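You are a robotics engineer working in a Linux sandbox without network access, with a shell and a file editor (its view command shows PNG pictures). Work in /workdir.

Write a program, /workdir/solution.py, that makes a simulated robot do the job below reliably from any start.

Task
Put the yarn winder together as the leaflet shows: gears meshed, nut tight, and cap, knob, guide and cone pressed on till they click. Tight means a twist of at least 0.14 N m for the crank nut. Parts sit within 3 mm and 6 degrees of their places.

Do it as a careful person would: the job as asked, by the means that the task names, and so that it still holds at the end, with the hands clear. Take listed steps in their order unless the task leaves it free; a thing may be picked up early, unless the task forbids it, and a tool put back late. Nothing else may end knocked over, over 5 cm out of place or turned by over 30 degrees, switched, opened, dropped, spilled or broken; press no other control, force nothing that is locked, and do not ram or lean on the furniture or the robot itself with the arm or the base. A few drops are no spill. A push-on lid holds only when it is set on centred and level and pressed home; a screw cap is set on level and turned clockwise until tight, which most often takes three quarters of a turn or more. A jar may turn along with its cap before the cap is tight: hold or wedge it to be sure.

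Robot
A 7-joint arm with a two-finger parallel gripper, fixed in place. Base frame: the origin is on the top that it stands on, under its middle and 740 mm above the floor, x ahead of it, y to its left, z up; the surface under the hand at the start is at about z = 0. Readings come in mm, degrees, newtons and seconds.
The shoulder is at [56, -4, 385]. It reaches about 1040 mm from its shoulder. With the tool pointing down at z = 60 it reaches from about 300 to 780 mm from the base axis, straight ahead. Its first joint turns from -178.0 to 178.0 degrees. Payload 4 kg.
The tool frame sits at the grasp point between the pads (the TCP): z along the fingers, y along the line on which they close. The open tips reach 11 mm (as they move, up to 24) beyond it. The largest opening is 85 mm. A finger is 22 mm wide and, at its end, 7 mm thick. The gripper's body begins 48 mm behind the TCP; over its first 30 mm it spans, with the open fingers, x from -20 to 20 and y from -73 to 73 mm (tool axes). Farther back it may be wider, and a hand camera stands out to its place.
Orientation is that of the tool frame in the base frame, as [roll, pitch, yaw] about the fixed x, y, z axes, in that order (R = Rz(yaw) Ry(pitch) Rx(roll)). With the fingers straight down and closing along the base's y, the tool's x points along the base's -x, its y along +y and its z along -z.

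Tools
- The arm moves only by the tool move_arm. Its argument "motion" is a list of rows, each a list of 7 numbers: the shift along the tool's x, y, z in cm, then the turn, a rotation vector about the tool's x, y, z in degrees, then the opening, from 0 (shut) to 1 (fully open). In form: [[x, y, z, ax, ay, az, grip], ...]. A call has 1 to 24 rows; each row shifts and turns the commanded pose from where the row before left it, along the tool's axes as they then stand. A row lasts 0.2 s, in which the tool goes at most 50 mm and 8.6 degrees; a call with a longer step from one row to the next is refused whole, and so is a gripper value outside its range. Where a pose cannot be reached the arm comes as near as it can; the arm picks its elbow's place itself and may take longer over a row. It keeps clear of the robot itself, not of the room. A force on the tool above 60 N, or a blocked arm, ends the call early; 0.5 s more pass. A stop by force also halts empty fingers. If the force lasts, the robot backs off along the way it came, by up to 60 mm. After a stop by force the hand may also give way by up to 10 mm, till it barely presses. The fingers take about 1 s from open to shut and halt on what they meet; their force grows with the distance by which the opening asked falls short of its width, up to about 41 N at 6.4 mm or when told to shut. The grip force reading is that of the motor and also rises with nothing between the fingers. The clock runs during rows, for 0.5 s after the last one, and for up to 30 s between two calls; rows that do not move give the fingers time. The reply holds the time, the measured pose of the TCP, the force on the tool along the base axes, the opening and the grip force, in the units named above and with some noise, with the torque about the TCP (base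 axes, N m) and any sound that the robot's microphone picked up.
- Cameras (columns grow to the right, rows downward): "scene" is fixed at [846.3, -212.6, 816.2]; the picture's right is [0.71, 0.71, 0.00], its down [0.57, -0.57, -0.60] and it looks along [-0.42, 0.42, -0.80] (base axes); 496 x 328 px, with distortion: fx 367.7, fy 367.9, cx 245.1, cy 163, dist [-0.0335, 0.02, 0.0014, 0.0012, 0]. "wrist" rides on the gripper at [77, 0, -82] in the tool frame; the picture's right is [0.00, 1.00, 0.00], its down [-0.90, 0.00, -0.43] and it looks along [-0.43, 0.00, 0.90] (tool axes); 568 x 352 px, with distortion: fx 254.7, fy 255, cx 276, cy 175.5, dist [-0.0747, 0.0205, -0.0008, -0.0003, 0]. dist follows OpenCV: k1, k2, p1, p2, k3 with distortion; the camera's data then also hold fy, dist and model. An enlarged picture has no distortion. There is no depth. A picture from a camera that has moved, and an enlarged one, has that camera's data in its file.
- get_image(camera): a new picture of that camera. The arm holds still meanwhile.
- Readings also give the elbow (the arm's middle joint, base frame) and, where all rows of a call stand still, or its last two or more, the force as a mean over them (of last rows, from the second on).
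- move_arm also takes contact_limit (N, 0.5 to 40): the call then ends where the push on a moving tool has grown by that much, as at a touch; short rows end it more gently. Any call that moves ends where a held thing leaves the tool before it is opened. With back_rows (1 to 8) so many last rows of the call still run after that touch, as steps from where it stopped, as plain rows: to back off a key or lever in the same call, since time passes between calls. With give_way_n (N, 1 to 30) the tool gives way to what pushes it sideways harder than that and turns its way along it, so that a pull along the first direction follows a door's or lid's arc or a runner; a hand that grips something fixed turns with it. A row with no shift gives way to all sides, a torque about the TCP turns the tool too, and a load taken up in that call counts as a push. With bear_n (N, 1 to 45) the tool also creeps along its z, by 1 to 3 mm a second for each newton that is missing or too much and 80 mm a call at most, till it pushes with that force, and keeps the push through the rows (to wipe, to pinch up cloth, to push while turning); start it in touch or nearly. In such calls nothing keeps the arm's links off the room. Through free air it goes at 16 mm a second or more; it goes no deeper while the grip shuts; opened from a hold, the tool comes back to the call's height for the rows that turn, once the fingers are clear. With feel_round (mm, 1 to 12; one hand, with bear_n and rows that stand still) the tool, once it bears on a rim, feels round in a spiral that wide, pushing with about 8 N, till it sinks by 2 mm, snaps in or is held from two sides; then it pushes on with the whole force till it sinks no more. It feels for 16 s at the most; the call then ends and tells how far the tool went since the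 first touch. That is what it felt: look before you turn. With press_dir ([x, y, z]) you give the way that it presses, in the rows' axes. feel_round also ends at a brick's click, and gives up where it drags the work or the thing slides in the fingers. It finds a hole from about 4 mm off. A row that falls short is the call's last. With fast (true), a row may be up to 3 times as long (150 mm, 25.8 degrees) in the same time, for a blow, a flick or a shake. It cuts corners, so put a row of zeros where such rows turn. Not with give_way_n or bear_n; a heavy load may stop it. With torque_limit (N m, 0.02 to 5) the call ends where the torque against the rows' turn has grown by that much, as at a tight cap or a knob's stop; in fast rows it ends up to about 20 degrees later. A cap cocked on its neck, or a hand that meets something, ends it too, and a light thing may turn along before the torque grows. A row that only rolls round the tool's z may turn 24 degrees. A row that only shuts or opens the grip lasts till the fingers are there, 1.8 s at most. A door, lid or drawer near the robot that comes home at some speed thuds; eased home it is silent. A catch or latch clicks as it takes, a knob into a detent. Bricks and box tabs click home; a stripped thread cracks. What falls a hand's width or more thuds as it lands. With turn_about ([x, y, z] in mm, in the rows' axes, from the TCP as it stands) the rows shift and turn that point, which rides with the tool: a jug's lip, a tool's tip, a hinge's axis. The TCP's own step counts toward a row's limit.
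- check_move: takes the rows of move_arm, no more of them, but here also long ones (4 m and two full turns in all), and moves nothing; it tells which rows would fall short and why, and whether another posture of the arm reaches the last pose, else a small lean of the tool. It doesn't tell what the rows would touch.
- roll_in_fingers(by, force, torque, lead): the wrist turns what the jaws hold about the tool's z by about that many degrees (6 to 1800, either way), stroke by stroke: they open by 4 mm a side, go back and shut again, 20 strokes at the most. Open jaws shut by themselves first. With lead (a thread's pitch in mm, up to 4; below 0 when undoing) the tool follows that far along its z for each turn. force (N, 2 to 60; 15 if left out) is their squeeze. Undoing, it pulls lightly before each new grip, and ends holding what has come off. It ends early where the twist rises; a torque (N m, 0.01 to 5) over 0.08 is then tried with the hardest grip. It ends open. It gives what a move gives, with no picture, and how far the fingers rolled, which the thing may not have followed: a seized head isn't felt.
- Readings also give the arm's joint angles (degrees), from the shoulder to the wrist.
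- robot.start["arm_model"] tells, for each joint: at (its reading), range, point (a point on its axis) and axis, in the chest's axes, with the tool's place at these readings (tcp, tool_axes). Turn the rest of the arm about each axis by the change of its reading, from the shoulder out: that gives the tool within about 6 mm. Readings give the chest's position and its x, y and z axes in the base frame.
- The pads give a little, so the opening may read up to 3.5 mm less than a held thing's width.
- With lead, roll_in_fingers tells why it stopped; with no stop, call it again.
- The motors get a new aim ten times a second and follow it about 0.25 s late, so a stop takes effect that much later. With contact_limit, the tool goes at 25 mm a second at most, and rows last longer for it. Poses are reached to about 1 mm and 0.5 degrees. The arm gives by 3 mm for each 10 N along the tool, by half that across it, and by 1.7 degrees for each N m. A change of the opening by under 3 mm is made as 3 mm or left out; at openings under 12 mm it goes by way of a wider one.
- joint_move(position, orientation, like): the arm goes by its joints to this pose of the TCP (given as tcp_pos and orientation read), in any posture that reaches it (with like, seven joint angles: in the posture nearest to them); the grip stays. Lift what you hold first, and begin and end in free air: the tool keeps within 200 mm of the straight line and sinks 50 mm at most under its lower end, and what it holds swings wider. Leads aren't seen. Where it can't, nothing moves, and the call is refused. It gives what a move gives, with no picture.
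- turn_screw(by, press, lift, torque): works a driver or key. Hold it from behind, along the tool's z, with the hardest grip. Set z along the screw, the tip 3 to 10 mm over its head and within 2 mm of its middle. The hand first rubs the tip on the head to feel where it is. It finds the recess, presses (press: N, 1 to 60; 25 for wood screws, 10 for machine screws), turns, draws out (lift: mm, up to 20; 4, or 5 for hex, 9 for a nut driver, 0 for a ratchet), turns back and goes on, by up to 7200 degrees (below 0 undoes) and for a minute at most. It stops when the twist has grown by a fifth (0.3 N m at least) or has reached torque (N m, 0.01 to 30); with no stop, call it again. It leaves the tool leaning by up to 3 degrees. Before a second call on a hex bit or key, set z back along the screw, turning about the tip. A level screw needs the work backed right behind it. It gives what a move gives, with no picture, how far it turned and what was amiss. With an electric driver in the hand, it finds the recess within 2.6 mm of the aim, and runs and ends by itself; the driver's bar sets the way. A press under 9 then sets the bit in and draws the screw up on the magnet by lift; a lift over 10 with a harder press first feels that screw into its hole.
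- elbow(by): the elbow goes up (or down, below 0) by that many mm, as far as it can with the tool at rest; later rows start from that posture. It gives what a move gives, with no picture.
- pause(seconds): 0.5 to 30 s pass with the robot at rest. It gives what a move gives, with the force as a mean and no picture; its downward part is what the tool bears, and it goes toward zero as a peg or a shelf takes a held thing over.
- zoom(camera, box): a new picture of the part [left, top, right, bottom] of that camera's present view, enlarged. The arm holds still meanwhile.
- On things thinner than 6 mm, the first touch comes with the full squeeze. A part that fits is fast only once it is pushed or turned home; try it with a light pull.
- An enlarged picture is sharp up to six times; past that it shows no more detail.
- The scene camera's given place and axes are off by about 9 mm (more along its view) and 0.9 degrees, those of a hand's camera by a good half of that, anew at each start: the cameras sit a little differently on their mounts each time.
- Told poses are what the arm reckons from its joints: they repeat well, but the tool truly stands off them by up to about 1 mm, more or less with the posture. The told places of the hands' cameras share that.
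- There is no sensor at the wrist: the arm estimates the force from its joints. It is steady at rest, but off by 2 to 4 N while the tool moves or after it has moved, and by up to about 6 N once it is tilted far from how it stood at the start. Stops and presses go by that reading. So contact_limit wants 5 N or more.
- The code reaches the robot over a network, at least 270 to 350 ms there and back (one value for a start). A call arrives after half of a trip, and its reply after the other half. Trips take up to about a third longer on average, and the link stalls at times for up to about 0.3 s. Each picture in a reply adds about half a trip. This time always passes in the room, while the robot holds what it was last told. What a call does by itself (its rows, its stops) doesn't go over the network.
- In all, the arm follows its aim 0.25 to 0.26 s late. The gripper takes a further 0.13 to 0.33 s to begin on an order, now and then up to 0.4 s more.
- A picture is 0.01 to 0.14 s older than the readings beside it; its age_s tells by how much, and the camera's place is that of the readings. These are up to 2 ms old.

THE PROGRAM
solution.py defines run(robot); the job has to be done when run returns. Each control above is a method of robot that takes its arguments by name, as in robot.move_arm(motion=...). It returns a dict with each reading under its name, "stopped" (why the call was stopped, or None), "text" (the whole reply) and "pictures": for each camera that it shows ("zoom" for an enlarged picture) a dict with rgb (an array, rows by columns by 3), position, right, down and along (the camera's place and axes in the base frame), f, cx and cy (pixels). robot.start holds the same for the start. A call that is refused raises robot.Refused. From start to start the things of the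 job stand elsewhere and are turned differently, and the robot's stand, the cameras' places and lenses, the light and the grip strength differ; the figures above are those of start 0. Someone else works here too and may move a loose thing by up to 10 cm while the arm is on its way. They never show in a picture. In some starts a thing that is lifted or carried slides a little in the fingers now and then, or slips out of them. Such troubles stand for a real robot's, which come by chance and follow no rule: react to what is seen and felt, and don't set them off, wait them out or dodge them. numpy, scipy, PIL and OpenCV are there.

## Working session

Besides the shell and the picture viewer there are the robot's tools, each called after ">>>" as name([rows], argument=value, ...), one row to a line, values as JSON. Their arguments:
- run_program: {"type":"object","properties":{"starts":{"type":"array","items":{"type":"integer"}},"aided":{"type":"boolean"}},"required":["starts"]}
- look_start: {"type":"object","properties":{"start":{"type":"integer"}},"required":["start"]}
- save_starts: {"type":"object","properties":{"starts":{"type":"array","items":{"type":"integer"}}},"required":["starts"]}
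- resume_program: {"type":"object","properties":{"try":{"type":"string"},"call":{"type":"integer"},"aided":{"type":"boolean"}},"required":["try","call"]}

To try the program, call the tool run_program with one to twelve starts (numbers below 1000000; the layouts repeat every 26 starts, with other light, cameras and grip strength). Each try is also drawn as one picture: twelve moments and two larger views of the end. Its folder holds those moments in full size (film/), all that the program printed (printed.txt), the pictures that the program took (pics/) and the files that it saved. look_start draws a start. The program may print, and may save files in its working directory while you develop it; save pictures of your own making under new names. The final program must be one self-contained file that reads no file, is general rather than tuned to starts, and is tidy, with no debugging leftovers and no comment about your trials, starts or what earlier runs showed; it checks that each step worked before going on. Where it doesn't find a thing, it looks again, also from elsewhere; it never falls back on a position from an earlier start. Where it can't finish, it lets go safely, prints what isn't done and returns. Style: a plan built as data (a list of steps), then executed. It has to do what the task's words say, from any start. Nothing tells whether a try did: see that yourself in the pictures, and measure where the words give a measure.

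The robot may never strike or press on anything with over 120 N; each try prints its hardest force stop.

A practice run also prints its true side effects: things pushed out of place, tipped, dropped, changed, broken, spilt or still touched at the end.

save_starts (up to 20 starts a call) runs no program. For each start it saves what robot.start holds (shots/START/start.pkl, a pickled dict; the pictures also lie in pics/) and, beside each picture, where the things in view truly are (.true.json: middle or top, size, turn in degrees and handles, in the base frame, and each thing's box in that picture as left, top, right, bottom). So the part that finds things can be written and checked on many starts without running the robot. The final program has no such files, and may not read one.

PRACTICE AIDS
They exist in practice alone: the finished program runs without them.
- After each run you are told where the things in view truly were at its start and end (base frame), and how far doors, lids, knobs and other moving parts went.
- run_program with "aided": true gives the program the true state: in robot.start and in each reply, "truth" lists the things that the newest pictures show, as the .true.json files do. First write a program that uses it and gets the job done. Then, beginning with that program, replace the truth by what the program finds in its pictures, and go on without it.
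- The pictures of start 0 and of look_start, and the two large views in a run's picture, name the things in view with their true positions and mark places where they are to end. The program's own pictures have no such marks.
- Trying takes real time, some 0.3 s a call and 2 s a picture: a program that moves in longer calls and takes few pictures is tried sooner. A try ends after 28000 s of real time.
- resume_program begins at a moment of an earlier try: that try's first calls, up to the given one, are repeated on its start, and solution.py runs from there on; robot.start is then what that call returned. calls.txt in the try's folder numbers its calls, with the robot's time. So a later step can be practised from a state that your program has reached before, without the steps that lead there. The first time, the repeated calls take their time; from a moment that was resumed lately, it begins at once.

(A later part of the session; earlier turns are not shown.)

View /workdir/out/sheet0.png

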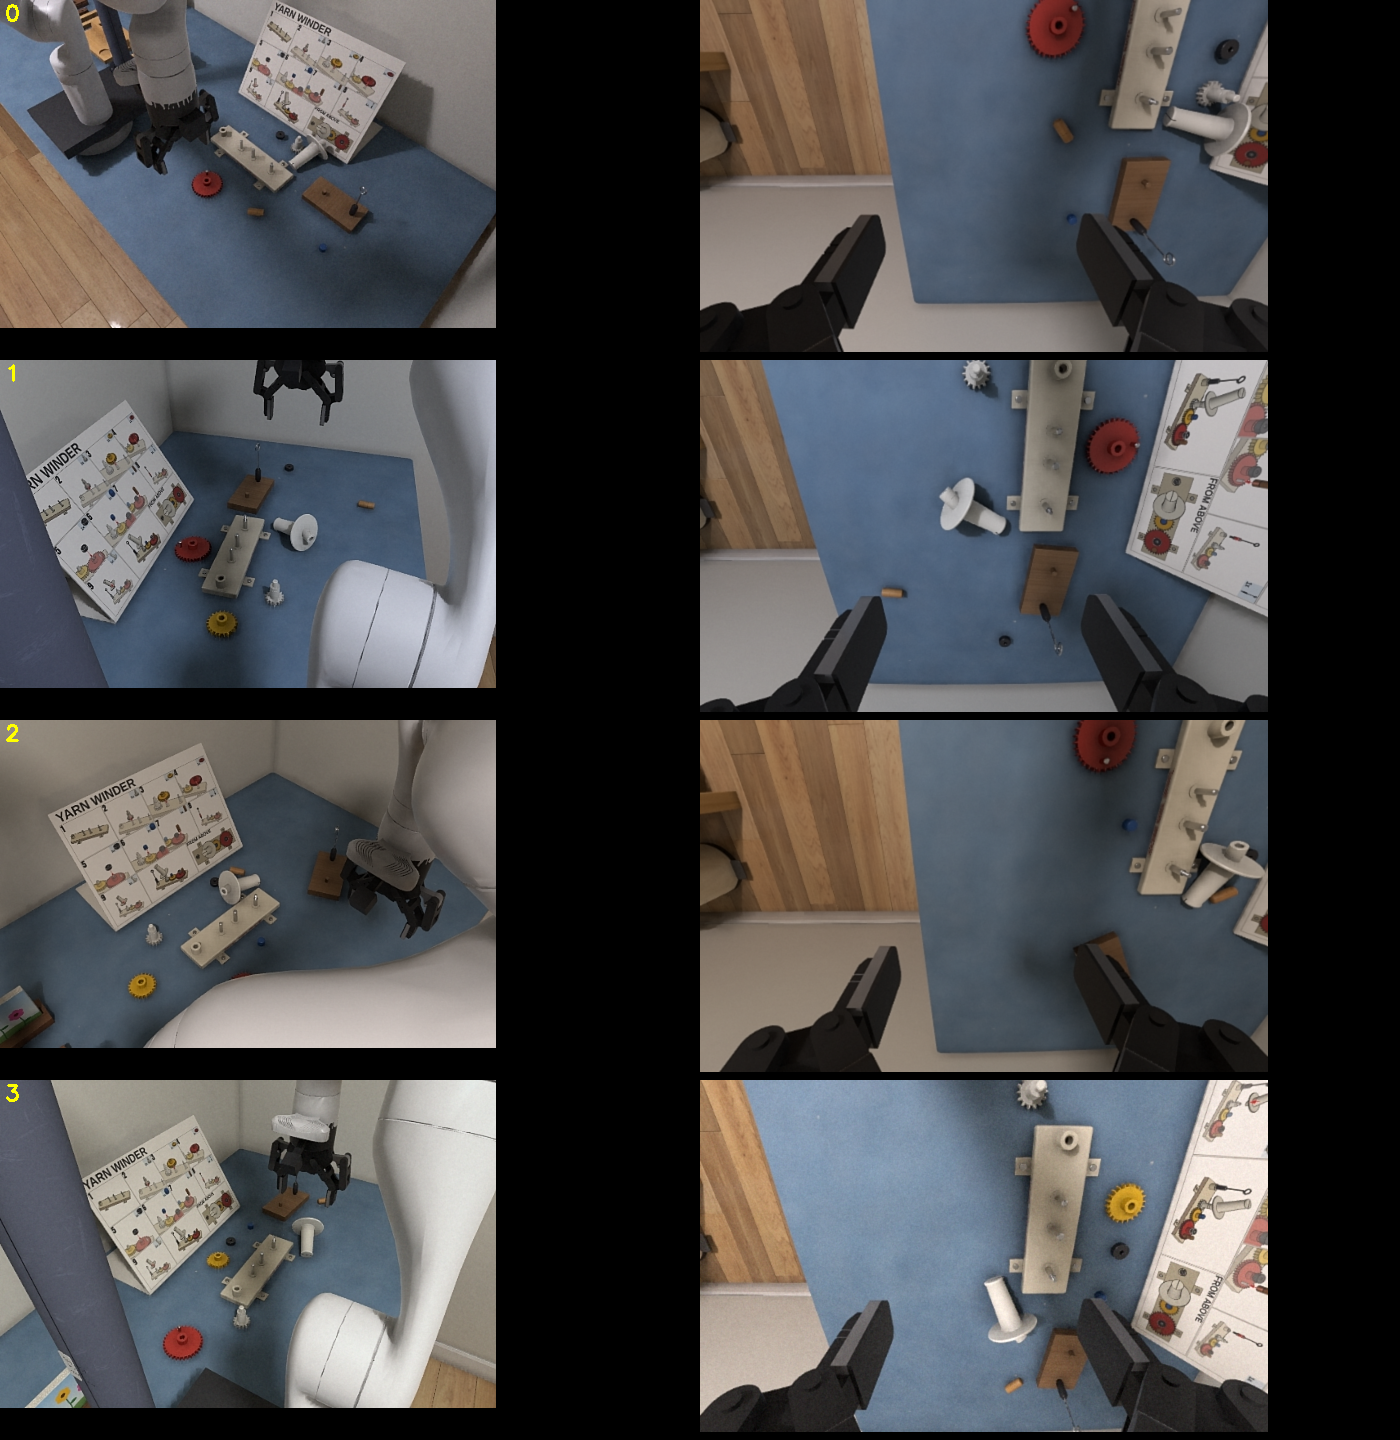

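View /workdir/out/sheet4.png

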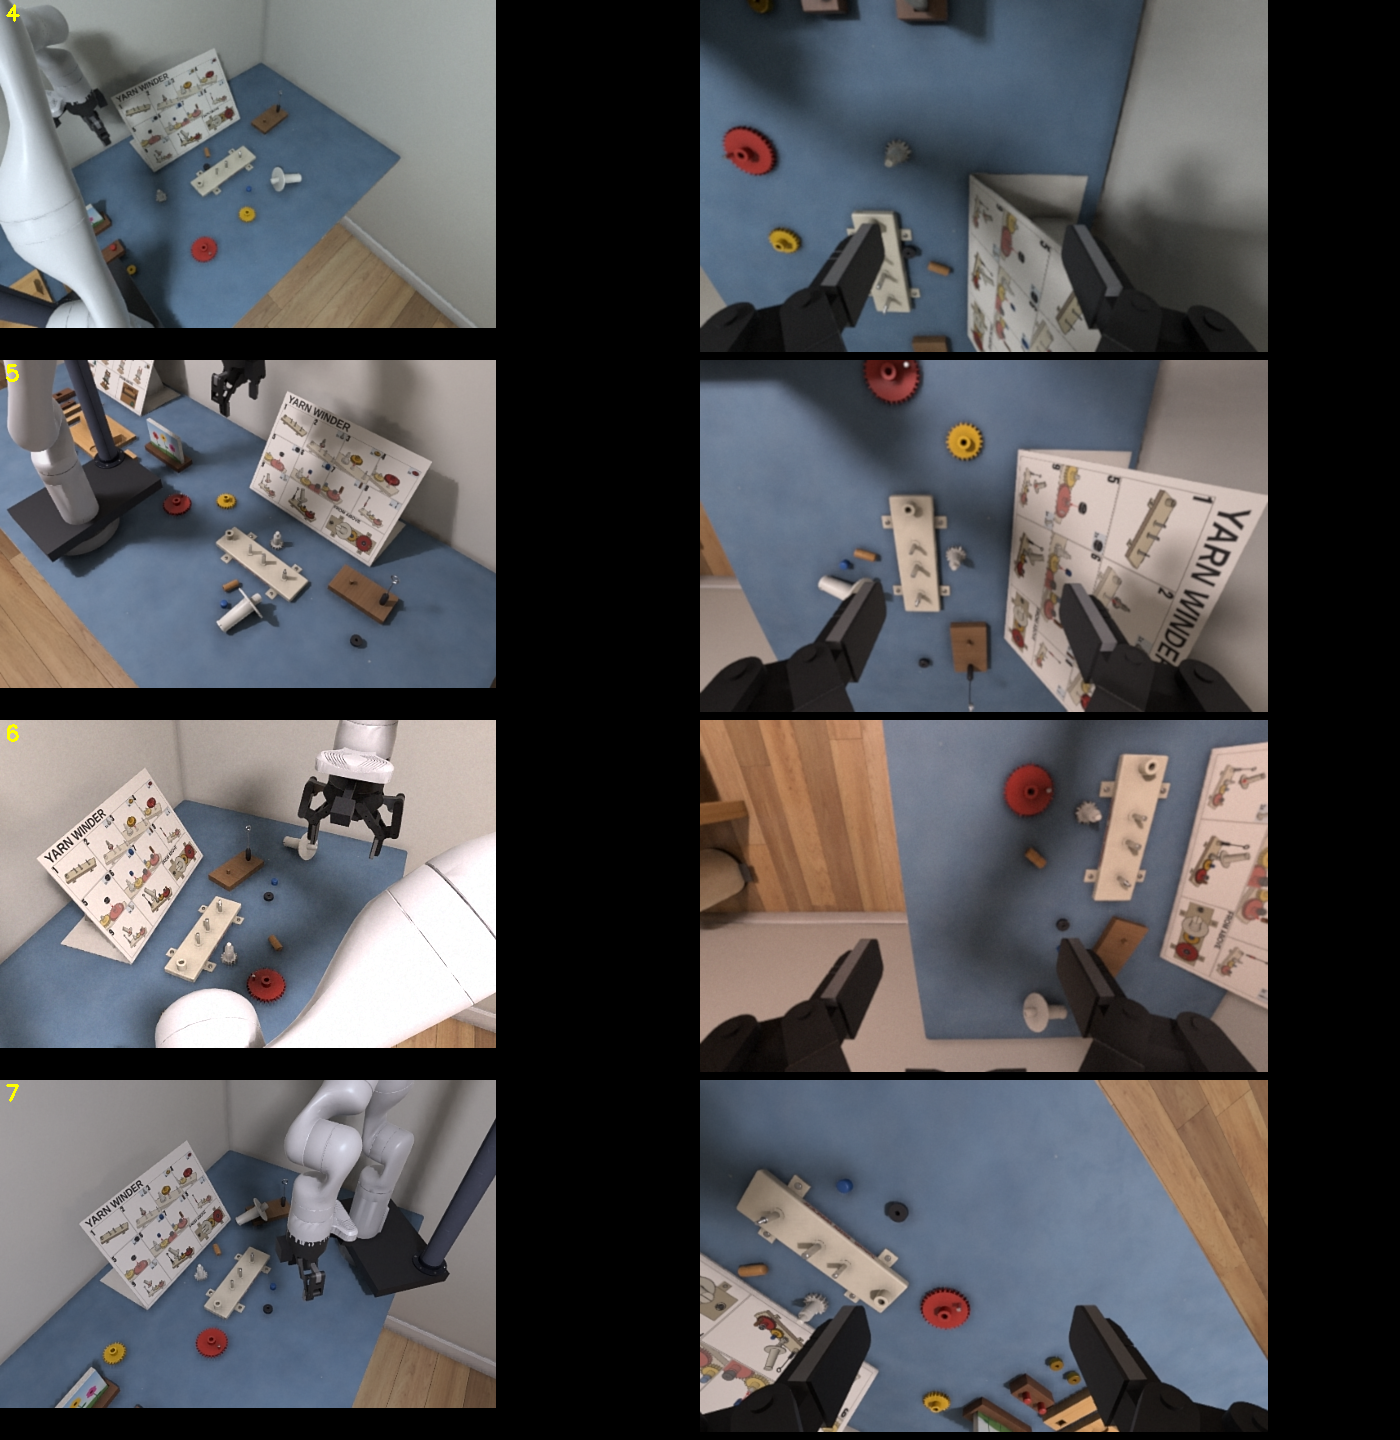

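```bash
cd /workdir; cat > solution.py <<'E'
import numpy as np, pickle
from scipy.spatial.transform import Rotation as Rot
def run(robot):
    print([m for m in dir(robot) if not m.startswith('_')])
    r=robot.zoom(camera='scene', box=[230,0,410,165])
    print(r['text']); print({k:(v if k!='rgb' else v.shape) for k,v in r['pictures']['zoom'].items()})
    for box in ([245,15,335,75],[315,35,405,95],[235,55,325,115],[295,85,385,145],[290,105,380,165]):
        r=robot.zoom(camera='scene', box=box)
        print({k:(v if k!='rgb' else v.shape) for k,v in r['pictures']['zoom'].items()})
    r=robot.move_arm(motion=[[0,1,0,0,0,0,1]]*3)
    print(r['text']); print(r.keys()); print(r['pictures'].keys())
    r=robot.check_move(motion=[[0,10,0,0,0,0,1],[-60,0,0,0,0,0,1]])
    print(r)
    r=robot.get_image(camera='wrist')
    print(r['text']); print(r.keys())
    print(r.get('truth'))
E
```

```text
(no output)
```

>>> run_program(starts=[0], aided=true)

```text
start 0: the program ran to its end; ended at 5 s after 9 calls; force stops 0; side effects: none; picture: runs/004_start0/film.png
truly, at the start (base frame, mm): small gear middle [486.0, 365.0, 27.0], turned -62.0 degrees; crank gear middle [397.0, 100.0, 13.0], turned 139.0 degrees; crank nut middle [421.0, 364.0, 8.0], turned 151.0 degrees; axle cap middle [726.0, 174.0, 8.0], turned 143.0 degrees; crank knob middle [547.0, 130.0, 9.0], turned -142.0 degrees; yarn guide middle [722.0, 291.0, 69.0], turned 2.0 degrees; winding cone middle [532.0, 351.0, 39.0], turned 17.0 degrees
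truly, at the end (base frame, mm): small gear middle [486.0, 365.0, 27.0], turned -62.0 degrees; crank gear middle [397.0, 100.0, 13.0], turned 139.0 degrees; crank nut middle [421.0, 364.0, 8.0], turned 151.0 degrees; axle cap middle [726.0, 174.0, 8.0], turned 143.0 degrees; crank knob middle [547.0, 130.0, 9.0], turned -142.0 degrees; yarn guide middle [722.0, 291.0, 69.0], turned 2.0 degrees; winding cone middle [532.0, 351.0, 39.0], turned 17.0 degrees
orce', 'joint angles', 'elbow', "joints allow a turn about the tool's z of", 'chest position', 'chest axes', 'truth', 'pictures'])
dict_keys([])
{'stopped': None, 'text': 'would fall short: row 2 (row 2: joint 4 at its end (1 is at the shoulder); short by 362.0 mm and 0.0 degrees; no clear posture reaches the last pose from here)', 'would fall short': 'row 2 (row 2: joint 4 at its end (1 is at the shoulder); short by 362.0 mm and 0.0 degrees; no clear posture reaches the last pose from here)', 'truth': [{'name': 'small gear', 'centre': [486.0, 365.0, 27.0], 'size': [39.0, 38.0, 54.0], 'yaw': -62.0, 'tilt': 0, 'foot_top_z': [0.0, 54.0]}, {'name': 'crank gear', 'centre': [397.0, 100.0, 13.0], 'size': [84.0, 84.0, 26.0], 'yaw': 139.0, 'tilt': 0, 'foot_top_z': [0.0, 26.0]}, {'name': 'crank nut', 'centre': [421.0, 364.0, 8.0], 'size': [26.0, 26.0, 15.0], 'yaw': 151.0, 'tilt': 0, 'foot_top_z': [0.0, 15.0]}, {'name': 'axle cap', 'centre': [726.0, 174.0, 8.0], 'size': [18.0, 18.0, 15.0], 'yaw': 143.0, 'tilt': 0, 'foot_top_z': [0.0, 15.0]}, {'name': 'crank knob', 'centre': [547.0, 130.0, 9.0], 'size': [17.0, 17.0, 40.0], 'yaw': -142.0, 'tilt': 90, 'foot_top_z': [0.0, 17.0]}, {'name': 'yarn guide', 'centre': [722.0, 291.0, 69.0], 'size': [22.0, 17.0, 131.0], 'yaw': 2.0, 'tilt': 0, 'foot_top_z': [4.0, 135.0]}, {'name': 'winding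 cone', 'centre': [532.0, 351.0, 39.0], 'size': [87.0, 86.0, 113.0], 'yaw': 17.0, 'tilt': 85, 'foot_top_z': [-16.0, 94.0]}], 'pictures': {}}
taken
dict_keys(['stopped', 'text', 'taken', 'truth', 'pictures'])
[{'name': 'small gear', 'centre': [486.0, 365.0, 27.0], 'size': [39.0, 38.0, 54.0], 'yaw': -62.0, 'tilt': 0, 'foot_top_z': [0.0, 54.0]}, {'name': 'crank gear', 'centre': [397.0, 100.0, 13.0], 'size': [84.0, 84.0, 26.0], 'yaw': 139.0, 'tilt': 0, 'foot_top_z': [0.0, 26.0]}, {'name': 'crank nut', 'centre': [421.0, 364.0, 8.0], 'size': [26.0, 26.0, 15.0], 'yaw': 151.0, 'tilt': 0, 'foot_top_z': [0.0, 15.0]}, {'name': 'axle cap', 'centre': [726.0, 174.0, 8.0], 'size': [18.0, 18.0, 15.0], 'yaw': 143.0, 'tilt': 0, 'foot_top_z': [0.0, 15.0]}, {'name': 'crank knob', 'centre': [547.0, 130.0, 9.0], 'size': [17.0, 17.0, 40.0], 'yaw': -142.0, 'tilt': 90, 'foot_top_z': [0.0, 17.0]}, {'name': 'yarn guide', 'centre': [722.0, 291.0, 69.0], 'size': [22.0, 17.0, 131.0], 'yaw': 2.0, 'tilt': 0, 'foot_top_z': [4.0, 135.0]}, {'name': 'winding cone', 'centre': [532.0, 351.0, 39.0], 'size': [87.0, 86.0, 113.0], 'yaw': 17.0, 'tilt': 85, 'foot_top_z': [-16.0, 94.0]}]
```

```bash
cd /workdir; ls -R runs/004_start0; cat runs/004_start0/calls.txt; head -c 4000 runs/004_start0/printed.txt
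```

```text
runs/004_start0:
calls.txt
film
film.png
pics
printed.txt
solution.py

runs/004_start0/film:
00_0s.png
01_0s.png
02_0s.png
03_5s.png
04_5s.png
05_5s.png
06_5s.png
07_5s.png
08_5s.png
09_5s.png
10_5s.png
11_5s.png

runs/004_start0/pics:
000_scene.json
000_scene.png
000_wrist.json
000_wrist.png
001_zoom.json
001_zoom.png
002_zoom.json
002_zoom.png
003_zoom.json
003_zoom.png
004_zoom.json
004_zoom.png
005_zoom.json
005_zoom.png
006_zoom.json
006_zoom.png
009_wrist.json
009_wrist.png
1 0.2 s zoom
2 0.8 s zoom
3 1.3 s zoom
4 1.8 s zoom
5 2.3 s zoom
6 2.8 s zoom
7 4.4 s move_arm
8 4.7 s check_move
9 5.1 s get_image
['Refused', 'start']
1.94 times; it has an f, cx and cy of its own
{'position': array([ 846.3, -212.6,  816.2]), 'right': array([0.7063, 0.7079, 0.    ]), 'down': array([ 0.5689, -0.5676, -0.5952]), 'along': array([-0.4214,  0.4204, -0.8036]), 'f': 714.7, 'cx': 101.0, 'cy': 320.4, 'age_s': 0.048, 'rgb': (324, 496, 3)}
{'position': array([ 846.3, -212.6,  816.2]), 'right': array([0.7063, 0.7079, 0.    ]), 'down': array([ 0.5689, -0.5676, -0.5952]), 'along': array([-0.4214,  0.4204, -0.8036]), 'f': 1956.6, 'cx': 7.6, 'cy': 793.4, 'age_s': 0.052, 'rgb': (324, 496, 3)}
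{'position': array([ 846.3, -212.6,  816.2]), 'right': array([0.7063, 0.7079, 0.    ]), 'down': array([ 0.5689, -0.5676, -0.5952]), 'along': array([-0.4214,  0.4204, -0.8036]), 'f': 1954.0, 'cx': -366.5, 'cy': 686.4, 'age_s': 0.033, 'rgb': (324, 496, 3)}
{'position': array([ 846.3, -212.6,  816.2]), 'right': array([0.7063, 0.7079, 0.    ]), 'down': array([ 0.5689, -0.5676, -0.5952]), 'along': array([-0.4214,  0.4204, -0.8036]), 'f': 1972.5, 'cx': 60.0, 'cy': 582.1, 'age_s': 0.031, 'rgb': (324, 496, 3)}
{'position': array([ 846.3, -212.6,  816.2]), 'right': array([0.7063, 0.7079, 0.    ]), 'down': array([ 0.5689, -0.5676, -0.5952]), 'along': array([-0.4214,  0.4204, -0.8036]), 'f': 1972.5, 'cx': -263.2, 'cy': 421.0, 'age_s': 0.052, 'rgb': (324, 496, 3)}
{'position': array([ 846.3, -212.6,  816.2]), 'right': array([0.7063, 0.7079, 0.    ]), 'down': array([ 0.5689, -0.5676, -0.5952]), 'along': array([-0.4214,  0.4204, -0.8036]), 'f': 1977.9, 'cx': -237.1, 'cy': 313.6, 'age_s': 0.033, 'rgb': (324, 496, 3)}
time_s: 4.4
tcp_pos: [500.9, 19.5, 334.2]
orientation: [-179.9, 0.0, -180.0]
force: [0.4, -0.3, -0.6]
torque: [0.16, -0.04, 0.05]
finger_gap: 85.3
grip_force: 0.1
joint angles: [-39.3, 42.1, -74.7, 91.5, 41.4, 78.8, 139.7]
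elbow: [268.0, -184.1, 700.9]
joints allow a turn about the tool's z of: [360.0, -60.0]
chest position: [0.1, 0.1, 384.9]
chest axes: [[1.0, 0.0, 0.0], [0.0, 1.0, 0.0], [0.0, 0.0, 1.0]]
dict_keys(['stopped', 'text', 'time_s', 'tcp_pos', 'orientation', 'force', 'torque', 'finger_gap', 'grip_force', 'joint angles', 'elbow', "joints allow a turn about the tool's z of", 'chest position', 'chest axes', 'truth', 'pictures'])
dict_keys([])
{'stopped': None, 'text': 'would fall short: row 2 (row 2: joint 4 at its end (1 is at the shoulder); short by 362.0 mm and 0.0 degrees; no clear posture reaches the last pose from here)', 'would fall short': 'row 2 (row 2: joint 4 at its end (1 is at the shoulder); short by 362.0 mm and 0.0 degrees; no clear posture reaches the last pose from here)', 'truth': [{'name': 'small gear', 'centre': [486.0, 365.0, 27.0], 'size': [39.0, 38.0, 54.0], 'yaw': -62.0, 'tilt': 0, 'foot_top_z': [0.0, 54.0]}, {'name': 'crank gear', 'centre': [397.0, 100.0, 13.0], 'size': [84.0, 84.0, 26.0], 'yaw': 139.0, 'tilt': 0, 'foot_top_z': [0.0, 26.0]}, {'name': 'crank nut', 'centre': [421.0, 364.0, 8.0], 'size': [26.0, 26.0, 15.0], 'yaw': 151.0, 'tilt': 0, 'foot_top_z': [0.0, 15.0]}, {'name': 'axle cap', 'centre': [726.0, 174.0, 8.0], 'size': [18.0, 18.0, 15.0], 'yaw': 143.0, 'tilt': 0, 'foot_top_z': [0.0, 15.0]}, {'name': 'crank knob', 'centre': [547.0, 130.0, 9.0], 'size': [17.0, 17.0, 40.0], 'yaw': -142.0, 'tilt': 90, 'foot_top_z': [0.0, 17.0]}, {'name': 'yarn guide', 'centre': [722.0, 291.0, 69.0], 'size': [22.0, 17.0, 131.0], 'yaw': 2.0, 'tilt': 0, 'foot_top_z': [4.0, 135.0]}, {'name': 'winding cone', 'centre': [532.0, 351.0, 39.0], 'size': [87.0, 86.0, 113.0], 'yaw': 17.0, 'tilt': 85, 'foot_top_z': [-16.0, 94.0]}], 'pictures': {}}
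taken
dict_keys(['stopped', 'text', 'taken', 'truth', 'pictures'])
[{'name': 'small gear', 'centre': [486.0, 365.0, 27.0], 'size': [39.0, 38.0, 54.0], 'yaw': -62.0, 'tilt': 0, 'foot_top_z': [0.0, 54.0]}, {'name': 'crank gear', 'centre': [397.0, 100.0, 13.0], 'size': [84.0, 84.0, 26.0], 'yaw': 139.0, 'tilt': 0, 'foot_top_z': [0.0, 26.0]}, {'name': 'crank nut', 'centre': [421.0, 364.0, 8.0], 'size': [26.0, 26.0, 15
```

View /workdir/runs/004_start0/pics/001_zoom.png

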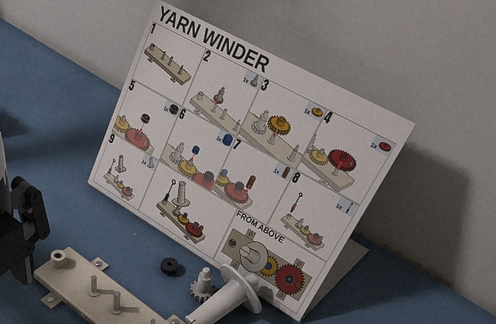

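```bash
cd /workdir; cat > dev/mont.py <<'E'
import sys, cv2, numpy as np
# usage: mont.py out cols scale files...
out=sys.argv[1]; cols=int(sys.argv[2]); sc=float(sys.argv[3])
ims=[]
for f in sys.argv[4:]:
    im=cv2.imread(f)
    if sc!=1: im=cv2.resize(im,None,fx=sc,fy=sc,interpolation=cv2.INTER_AREA if sc<1 else cv2.INTER_CUBIC)
    cv2.putText(im,f.split('/')[-1][:-4],(3,14),0,0.45,(0,255,255),1)
    ims.append(im)
h=max(i.shape[0] for i in ims); w=max(i.shape[1] for i in ims)
rows=(len(ims)+cols-1)//cols
M=np.zeros((rows*h,cols*w,3),np.uint8)
for k,i in enumerate(ims):
    M[(k//cols)*h:(k//cols)*h+i.shape[0],(k%cols)*w:(k%cols)*w+i.shape[1]]=i
cv2.imwrite(out,M)
E
python3 dev/mont.py out/m.png 2 1.3 runs/004_start0/pics/00[2-6]_zoom.png
```

```text
(no output)
```

View /workdir/out/m.png

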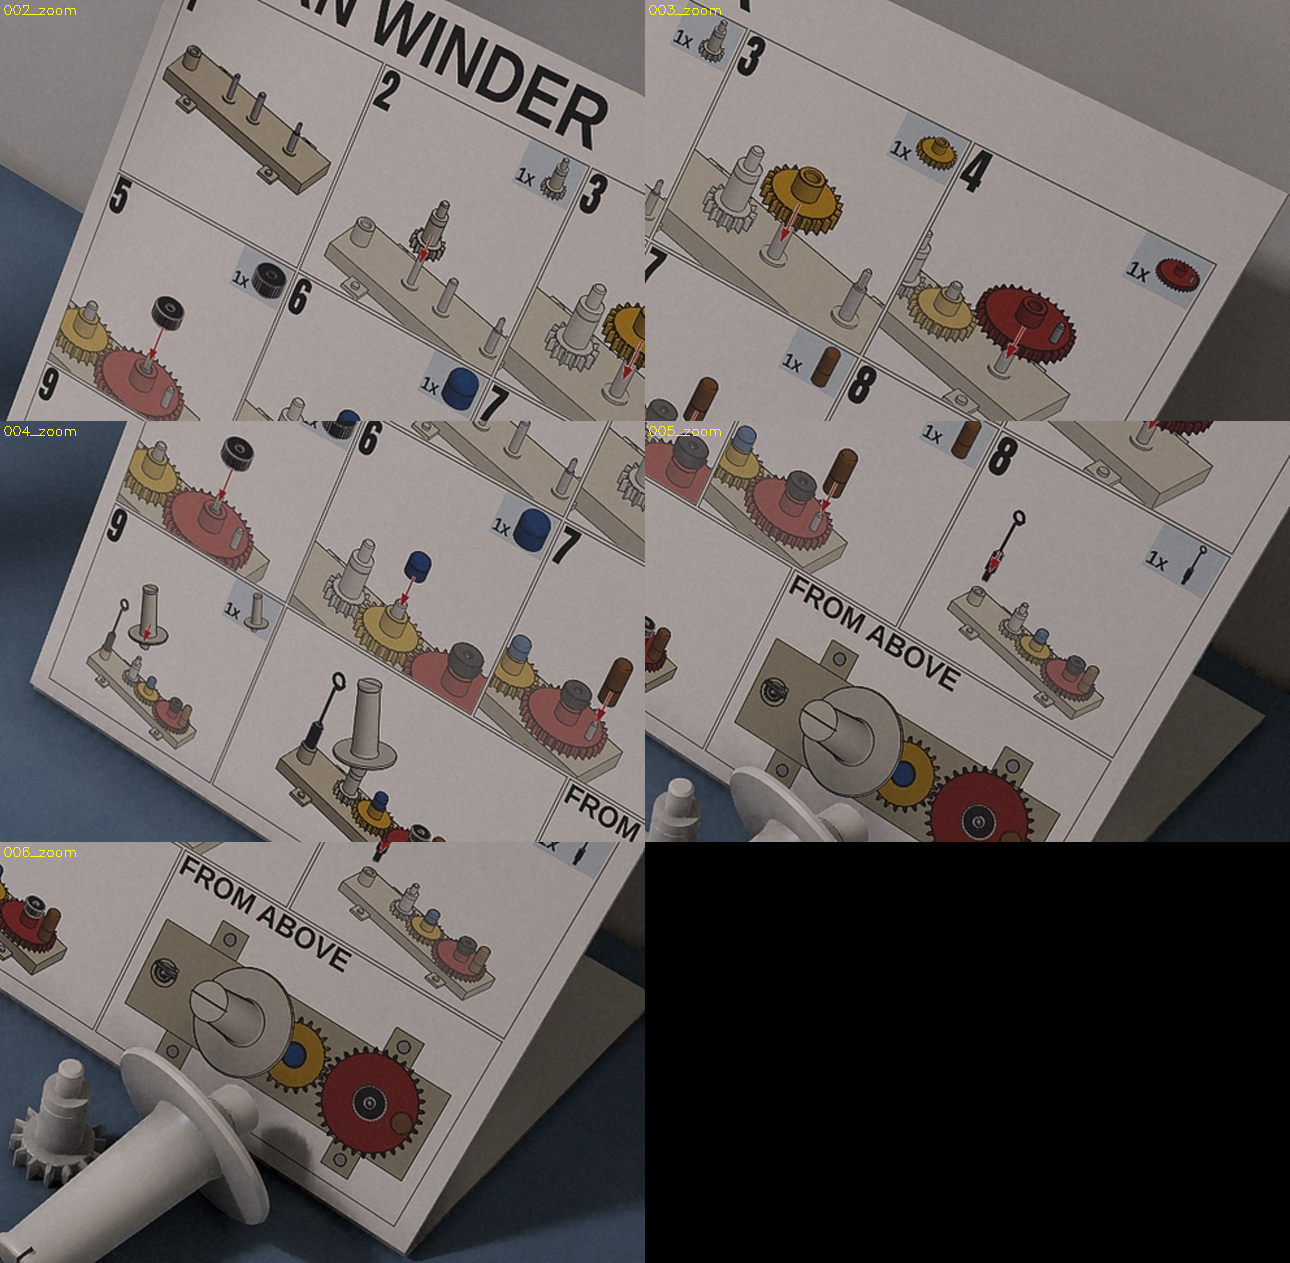

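```bash
cd /workdir; cat > dev/lib0.py <<'E'
import numpy as np, pickle, math, cv2
from scipy.spatial.transform import Rotation as Rot
def pose_of(r):
    T=np.eye(4); T[:3,:3]=Rot.from_euler('xyz',r['orientation'],degrees=True).as_matrix(); T[:3,3]=r['tcp_pos']; return T
def mk(R,p):
    T=np.eye(4); T[:3,:3]=R; T[:3,3]=p; return T
def rv(v): return Rot.from_rotvec(np.radians(np.asarray(v,float))).as_matrix()
DOWN=np.diag([-1.,1,-1])
def ori(yaw,tilt=0):
    return rv([0,0,yaw])@rv([0,-tilt,0])@DOWN
CAM_P=np.array([77.,0,-82.3]); CAM_A=np.array([-0.43,0,0.903])
class Arm:
    def __init__(s,robot):
        s.robot=robot; s.r=robot.start; s.cmd=pose_of(s.r); s.grip=min(1,s.r['finger_gap']/85); s.log=[]
        s.truth={t['name']:t for t in robot.start.get('truth',[])}
    def rows(s,A,B,step=45,turn=8,grip=None):
        D=np.linalg.inv(A)@B; w=Rot.from_matrix(D[:3,:3]).as_rotvec()
        n=max(1,math.ceil(max(np.linalg.norm(D[:3,3])/step,np.degrees(np.linalg.norm(w))/turn)))
        out=[]
        for i in range(n):
            Ri=Rot.from_rotvec(w*i/n).as_matrix()
            out.append([*(Ri.T@D[:3,3]/n/10),*np.degrees(w/n),s.grip if grip is None else grip])
        return [[float(x) for x in r] for r in out]
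    def go(s,T,step=45,turn=8,grip=None,quiet=False,**kw):
        if grip is not None: s.grip=grip
        rows=s.rows(s.cmd,T,step,turn)
        for i in range(0,len(rows),24):
            s.r=s.robot.move_arm(motion=rows[i:i+24],**kw)
            if s.r['stopped']: break
        s.cmd=T.copy() if not s.r['stopped'] else pose_of(s.r)
        M=pose_of(s.r); E=np.linalg.inv(T)@M
        if not quiet: print('go',np.round(T[:3,3],1),'err',np.round(M[:3,3]-T[:3,3],2),np.round(np.degrees(Rot.from_matrix(E[:3,:3]).as_rotvec()),2),'F',s.r['force'],'gap',s.r['finger_gap'],s.r['joint angles'],s.r['stopped'], s.extra())
        return s.r
    def extra(s):
        known=('time_s','tcp_pos','orientation','force:','torque','finger_gap','grip_force','joint angles','elbow','joints allow','chest')
        return [l for l in s.r['text'].split('\n') if not l.startswith(known)]
    def campose(s):
        M=pose_of(s.r); Rc=np.array([[0,1,0],[-0.903,0,-0.43],[-0.43,0,0.903]]).T
        return M@mk(Rc,CAM_P)
    def snap(s,tag=''):
        r=s.robot.get_image(camera='wrist'); p=r['pictures']['wrist']
        for t in r.get('truth',[]): s.truth[t['name']]=t
        s.log.append(dict(tag=tag,pic=p,tool=pose_of(s.r),truth=r.get('truth'))); return p
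    def zoom(s,P,rad,tag=''):
        C=s.campose(); q=(np.linalg.inv(C)@np.r_[P,1])[:3]; x,y=q[:2]/q[2]; r2=x*x+y*y; d=1-0.0747*r2+0.0205*r2*r2
        u,v=276+254.7*x*d,175.5+255*y*d; h=max(29.4,254.7*rad/q[2]); w=h*568/352
        box=[max(0,u-w),max(0,v-h),min(568,u+w),min(352,v+h)]
        r=s.robot.zoom(camera='wrist',box=[int(round(b)) for b in box]); p=r['pictures']['zoom']
        for t in r.get('truth',[]): s.truth[t['name']]=t
        s.log.append(dict(tag=tag,pic=p,tool=pose_of(s.r),truth=r.get('truth'))); return p
    def look(s,P,R,dist,up=0):
        a=rv([0,up,0])@CAM_A
        return s.go(mk(R,np.asarray(P,float)-R@(CAM_P+a*dist)))
    def save(s): pickle.dump(s.log,open('log.pkl','wb'))
E
cat > dev/e1.py <<'E'
def run(robot):
    a=Arm(robot)
    T=a.cmd.copy(); T[2,3]=330; a.go(T)
    def views(name,P,rad,vs):
        for yaw,tilt,dist,up in vs:
            T=a.cmd.copy(); T[2,3]=max(T[2,3],200); a.go(T,quiet=True)
            R=ori(yaw,tilt); aa=rv([0,up,0])@CAM_A
            G=mk(R,np.asarray(P,float)-R@(CAM_P+aa*dist)); H=G.copy(); H[2,3]=max(200,G[2,3]); a.go(H,quiet=True); a.go(G)
            a.zoom(P,rad,name)
    views('cone',[604,126,40],65,[(0,0,260,20),(60,20,260,10),(130-180,25,260,10),(130,30,260,10)])
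    views('small',[408,135,27],32,[(0,0,230,24),(0,30,240,10),(90,30,240,10)])
    views('idler',[320,216,12],35,[(30,0,220,24),(30,30,220,10)])
    views('crank',[504,344,13],48,[(60,0,220,24),(60,30,240,10)])
    views('base',[510,245,20],130,[(90,0,300,20),(90,35,300,10)])
    a.zoom([430,245,25],30); a.zoom([495,245,30],30); a.zoom([530,245,30],30); a.zoom([595,245,30],30)
    views('knob',[776,-31,9],25,[(0,20,240,10),(60,40,240,10),(-60,40,240,10)])
    views('guide',[801,264,70],75,[(20,35,300,10)])
    a.zoom([801,264,35],30); a.zoom([801,264,120],30); a.zoom([730,271,25],30)
    views('nut',[911,195,8],20,[(10,30,260,10)])
    a.save()
E
cat dev/lib0.py dev/e1.py > solution.py
```

```text
(no output)
```

>>> run_program(starts=[1], aided=true)

```text
start 1: the program crashed; ended at 41 s after 29 calls; force stops 0; side effects: none; picture: runs/005_start1/film.png
truly, at the start (base frame, mm): small gear middle [408.0, 135.0, 27.0], turned -89.0 degrees; idler gear middle [320.0, 216.0, 12.0], turned -25.0 degrees; crank gear middle [504.0, 344.0, 13.0], turned 101.0 degrees; crank nut middle [911.0, 195.0, 8.0], turned -126.0 degrees; crank knob middle [776.0, -31.0, 9.0], turned 85.0 degrees; yarn guide middle [801.0, 264.0, 69.0], turned -6.0 degrees; winding cone middle [604.0, 126.0, 38.0], turned -49.0 degrees; peg block middle [752.0, 269.0, 17.0], turned -6.0 degrees; leaflet middle [480.0, 507.0, 133.0], turned 0.0 degrees
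truly, at the end (base frame, mm): small gear middle [408.0, 135.0, 27.0], turned -89.0 degrees; idler gear middle [320.0, 216.0, 12.0], turned -25.0 degrees; crank gear middle [504.0, 344.0, 13.0], turned 101.0 degrees; crank nut middle [911.0, 195.0, 8.0], turned -126.0 degrees; crank knob middle [776.0, -31.0, 9.0], turned 85.0 degrees; yarn guide middle [801.0, 264.0, 69.0], turned -6.0 degrees; winding cone middle [604.0, 126.0, 38.0], turned -49.0 degrees; peg block middle [752.0, 269.0, 17.0], turned -6.0 degrees; leaflet middle [480.0, 507.0, 133.0], turned 0.0 degrees
go [535.  136.2 330. ] err [ 0.1  0.3 -0.2] [ 0. -0. -0.] F [-0.5, -0.7, 2.5] gap 85.2 [-11.6, 36.9, -48.2, 81.6, 27.8, 73.8, 141.3] None []
go [656.2 126.  216.6] err [-0.34  0.6   0.14] [-0.  -0.   0.1] F [0.2, -0.4, 0.0] gap 85.2 [-5.5, 56.6, -41.3, 63.1, 35.5, 71.9, 147.1] None ['mean force: [0.18, -0.4, 0.1]']
go [578.8  82.4 200.8] err [3.48 1.12 0.2 ] [0.47 0.88 3.02] F [-0.9, 0.6, 0.1] gap 85.2 [-34.2, 96.0, -116.2, 98.1, 93.8, 97.7, 175.4] None ['mean force: [-0.98, 0.69, 0.16]']
go [562.7 175.2 195.8] err [ 7.86  1.93 -0.6 ] [2.19 0.32 2.36] F [0.4, 0.7, 1.7] gap 85.2 [-2.1, 71.7, -79.1, 87.7, 87.7, 98.8, 44.9] None []
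go [653.8  66.6 189.6] err [-33.13  43.19  -1.41] [34.68  0.42 68.29] F [-1.2, 0.3, 0.8] gap 85.2 [-37.7, 91.9, -104.5, 95.5, 89.9, 77.2, 175.2] None []
go [479.1 135.  174.7] err [165.97 161.    -3.86] [ 3.1   2.86 76.46] F [-1.0, 0.2, 0.3] gap 85.2 [9.0, 83.0, -90.7, 42.4, 83.0, 98.5, 51.5] None []
go [344.7 135.  162.6] err [278.86 240.1   -3.28] [32.89 14.4  69.45] F [0.8, -0.9, 1.5] gap 85.2 [36.1, 84.5, -78.6, 9.6, 89.8, 104.9, 60.4] None []
go [408.   71.7 162.6] err [168.6  228.76 -13.98] [26.   -6.35 73.45] F [-0.9, 0.8, 2.0] gap 85.2 [-13.5, 83.8, -86.9, 104.8, 109.6, 68.3, 92.5] None []
Traceback (most recent call last):
  File "solution.py", line 65, in run
    views('small',[408,135,27],32,[(0,0,230,24),(0,30,240,10),(90,30,240,10)])
    ~~~~~^^^^^^^^^^^^^^^^^^^^^^^^^^^^^^^^^^^^^^^^^^^^^^^^^^^^^^^^^^^^^^^^^^^^^
  File "solution.py", line 63, in views
    a.zoom(P,rad,name)
    ~~~~~~^^^^^^^^^^^^
  File "solution.py", line 48, in zoom
    r=s.robot.zoom(camera='wrist',box=[int(round(b)) for b in box]); p=r['pictures']['zoom']
Refused: -1345135857 is not a number from 0 to 568
```

```bash
cd /workdir; cat > dev/kin0.py <<'E'
import pickle, numpy as np
from scipy.spatial.transform import Rotation as Rot
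def model(s):
    m=s['arm_model']; C=np.array(s['chest axes']).T; c=np.array(s['chest position'])
    P=[C@np.array(p)+c for p in m['point']]; A=[C@np.array(a) for a in m['axis']]
    T=np.eye(4); T[:3,:3]=C@np.array(m['tool_axes']).T; T[:3,3]=C@np.array(m['tcp'])+c
    return np.array(m['at']),P,A,T
def fk(M,q):
    at,P,A,T=M; G=np.eye(4); pts=[];ax=[]
    for i in range(7):
        pts.append(G[:3,:3]@P[i]+G[:3,3]); ax.append(G[:3,:3]@A[i])
        R=Rot.from_rotvec(A[i]/np.linalg.norm(A[i])*np.radians(q[i]-at[i])).as_matrix(); H=np.eye(4); H[:3,:3]=R; H[:3,3]=P[i]-R@P[i]; G=G@H
    return G@T,np.array(pts),np.array(ax)
np.set_printoptions(precision=2,suppress=True,linewidth=150)
S=[pickle.load(open(f'shots/{i}/start.pkl','rb')) for i in range(40)]
for i in (0,1,17,30):
    M=model(S[i]); T,p,a=fk(M,np.zeros(7)); print(i,S[i]['chest position'],S[i]['arm_model']['range']); print(T); print(np.c_[p,a])
M=model(S[0])
print([np.round(fk(M,s['joint angles'])[0][:3,3]-s['tcp_pos'],1).tolist() for s in S[:20]])
print([s['chest position'] for s in S[:12]])
E
python3 dev/kin0.py; python3 - <<'E'
import cv2,pickle,numpy as np
ims=[]
for i in (11,13,17,21,23,24,32,33,34):
    s=pickle.load(open(f'/workdir/shots/{i}/start.pkl','rb')); a=s['pictures']['scene']['rgb'].copy(); cv2.putText(a,str(i),(5,20),0,0.7,(255,255,0),2); ims.append(a)
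cv2.imwrite('/workdir/out/m.png',np.vstack([np.hstack(ims[k:k+3]) for k in (0,3,6)])[:,:,::-1])
E
```

```text
0 [0.1, 0.1, 384.9] [[-175.0, 175.0], [-126.0, 126.0], [-175.0, 175.0], [2.0, 145.0], [-175.0, 175.0], [-117.0, 117.0], [-175.0, 175.0]]
[[  -1.     -0.      0.     60.11]
 [   0.     -1.      0.      1.54]
 [   0.      0.      1.   1429.48]
 [   0.      0.      0.      1.  ]]
[[  60.1     0.08  256.6     0.      0.      1.  ]
 [  60.1    -5.3   384.9     0.      1.      0.  ]
 [  60.14  -11.68  595.31   -0.      0.     -1.  ]
 [  60.16   -5.22  805.64    0.      1.      0.  ]
 [  60.14    1.15 1014.03   -0.     -0.     -1.  ]
 [  60.12    1.28 1119.98    0.      1.     -0.  ]
 [  60.11    1.52 1287.48   -0.     -0.     -1.  ]]
1 [-0.1, 0.1, 384.7] [[-175.0, 175.0], [-126.0, 126.0], [-175.0, 175.0], [2.0, 145.0], [-175.0, 175.0], [-117.0, 117.0], [-175.0, 175.0]]
[[  -1.     -0.      0.     59.98]
 [   0.     -1.      0.      1.45]
 [   0.      0.      1.   1429.36]
 [   0.      0.      0.      1.  ]]
[[  59.9     0.08  256.4     0.      0.      1.  ]
 [  59.89   -5.34  384.7     0.      1.      0.  ]
 [  59.87  -11.72  595.12   -0.     -0.     -1.  ]
 [  59.91   -5.32  805.5     0.      1.      0.  ]
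 [  59.89    1.   1013.95   -0.     -0.     -1.  ]
 [  59.97    1.23 1119.86    0.      1.     -0.  ]
 [  59.94    1.43 1287.26   -0.     -0.     -1.  ]]
17 [0.1, -0.1, 384.8] [[-175.0, 175.0], [-126.0, 126.0], [-175.0, 175.0], [2.0, 145.0], [-175.0, 175.0], [-117.0, 117.0], [-175.0, 175.0]]
[[  -1.      0.     -0.     60.09]
 [  -0.     -1.     -0.      1.16]
 [  -0.     -0.      1.   1429.47]
 [   0.      0.      0.      1.  ]]
[[  60.1    -0.1   256.5     0.      0.      1.  ]
 [  60.13   -5.49  384.8     0.      1.      0.  ]
 [  60.05  -11.84  595.19    0.     -0.     -1.  ]
 [  60.07   -5.53  805.6    -0.      1.     -0.  ]
 [  60.04    0.89 1014.      0.     -0.     -1.  ]
 [  60.09    1.03 1119.97   -0.      1.     -0.  ]
 [  60.05    1.19 1287.37    0.      0.     -1.  ]]
30 [0.1, -0.1, 384.7] [[-175.0, 175.0], [-126.0, 126.0], [-175.0, 175.0], [2.0, 145.0], [-175.0, 175.0], [-117.0, 117.0], [-175.0, 175.0]]
[[  -1.     -0.     -0.     60.06]
 [   0.     -1.     -0.      1.18]
 [  -0.     -0.      1.   1429.37]
 [   0.      0.      0.      1.  ]]
[[  60.1    -0.12  256.4     0.      0.      1.  ]
 [  60.07   -5.5   384.7     0.      1.      0.  ]
 [  60.09  -11.88  595.16   -0.     -0.     -1.  ]
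 [  60.06   -5.52  805.49    0.      1.      0.  ]
 [  60.04    0.86 1013.97   -0.      0.     -1.  ]
 [  60.01    0.96 1119.87    0.      1.      0.  ]
 [  60.03    1.18 1287.37    0.      0.     -1.  ]]
[[0.2, 0.0, 0.7], [-0.0, 0.3, -0.1], [0.3, 0.4, 0.3], [-0.3, 0.4, -0.0], [-0.2, 0.2, 0.3], [0.1, -0.1, -0.2], [-0.1, 0.1, 0.2], [0.6, 0.2, 0.4], [0.1, 0.5, 0.1], [0.2, 0.1, 0.5], [0.4, -0.3, 0.1], [0.0, -0.5, -0.4], [0.2, 0.6, 0.5], [-0.4, -0.2, -0.1], [0.3, 0.4, 0.2], [0.3, -0.5, -0.2], [0.3, 0.1, 0.3], [0.3, 0.3, -0.5], [0.1, 0.1, -0.1], [0.5, 0.3, 0.6]]
[[0.1, 0.1, 384.9], [-0.1, 0.1, 384.7], [0.0, -0.1, 384.7], [0.0, 0.1, 384.7], [0.0, -0.0, 385.0], [0.0, 0.1, 384.8], [0.1, -0.0, 384.9], [0.2, -0.1, 384.8], [0.0, 0.0, 384.7], [-0.1, -0.0, 384.8], [0.1, -0.0, 384.8], [0.0, -0.1, 384.7]]
```

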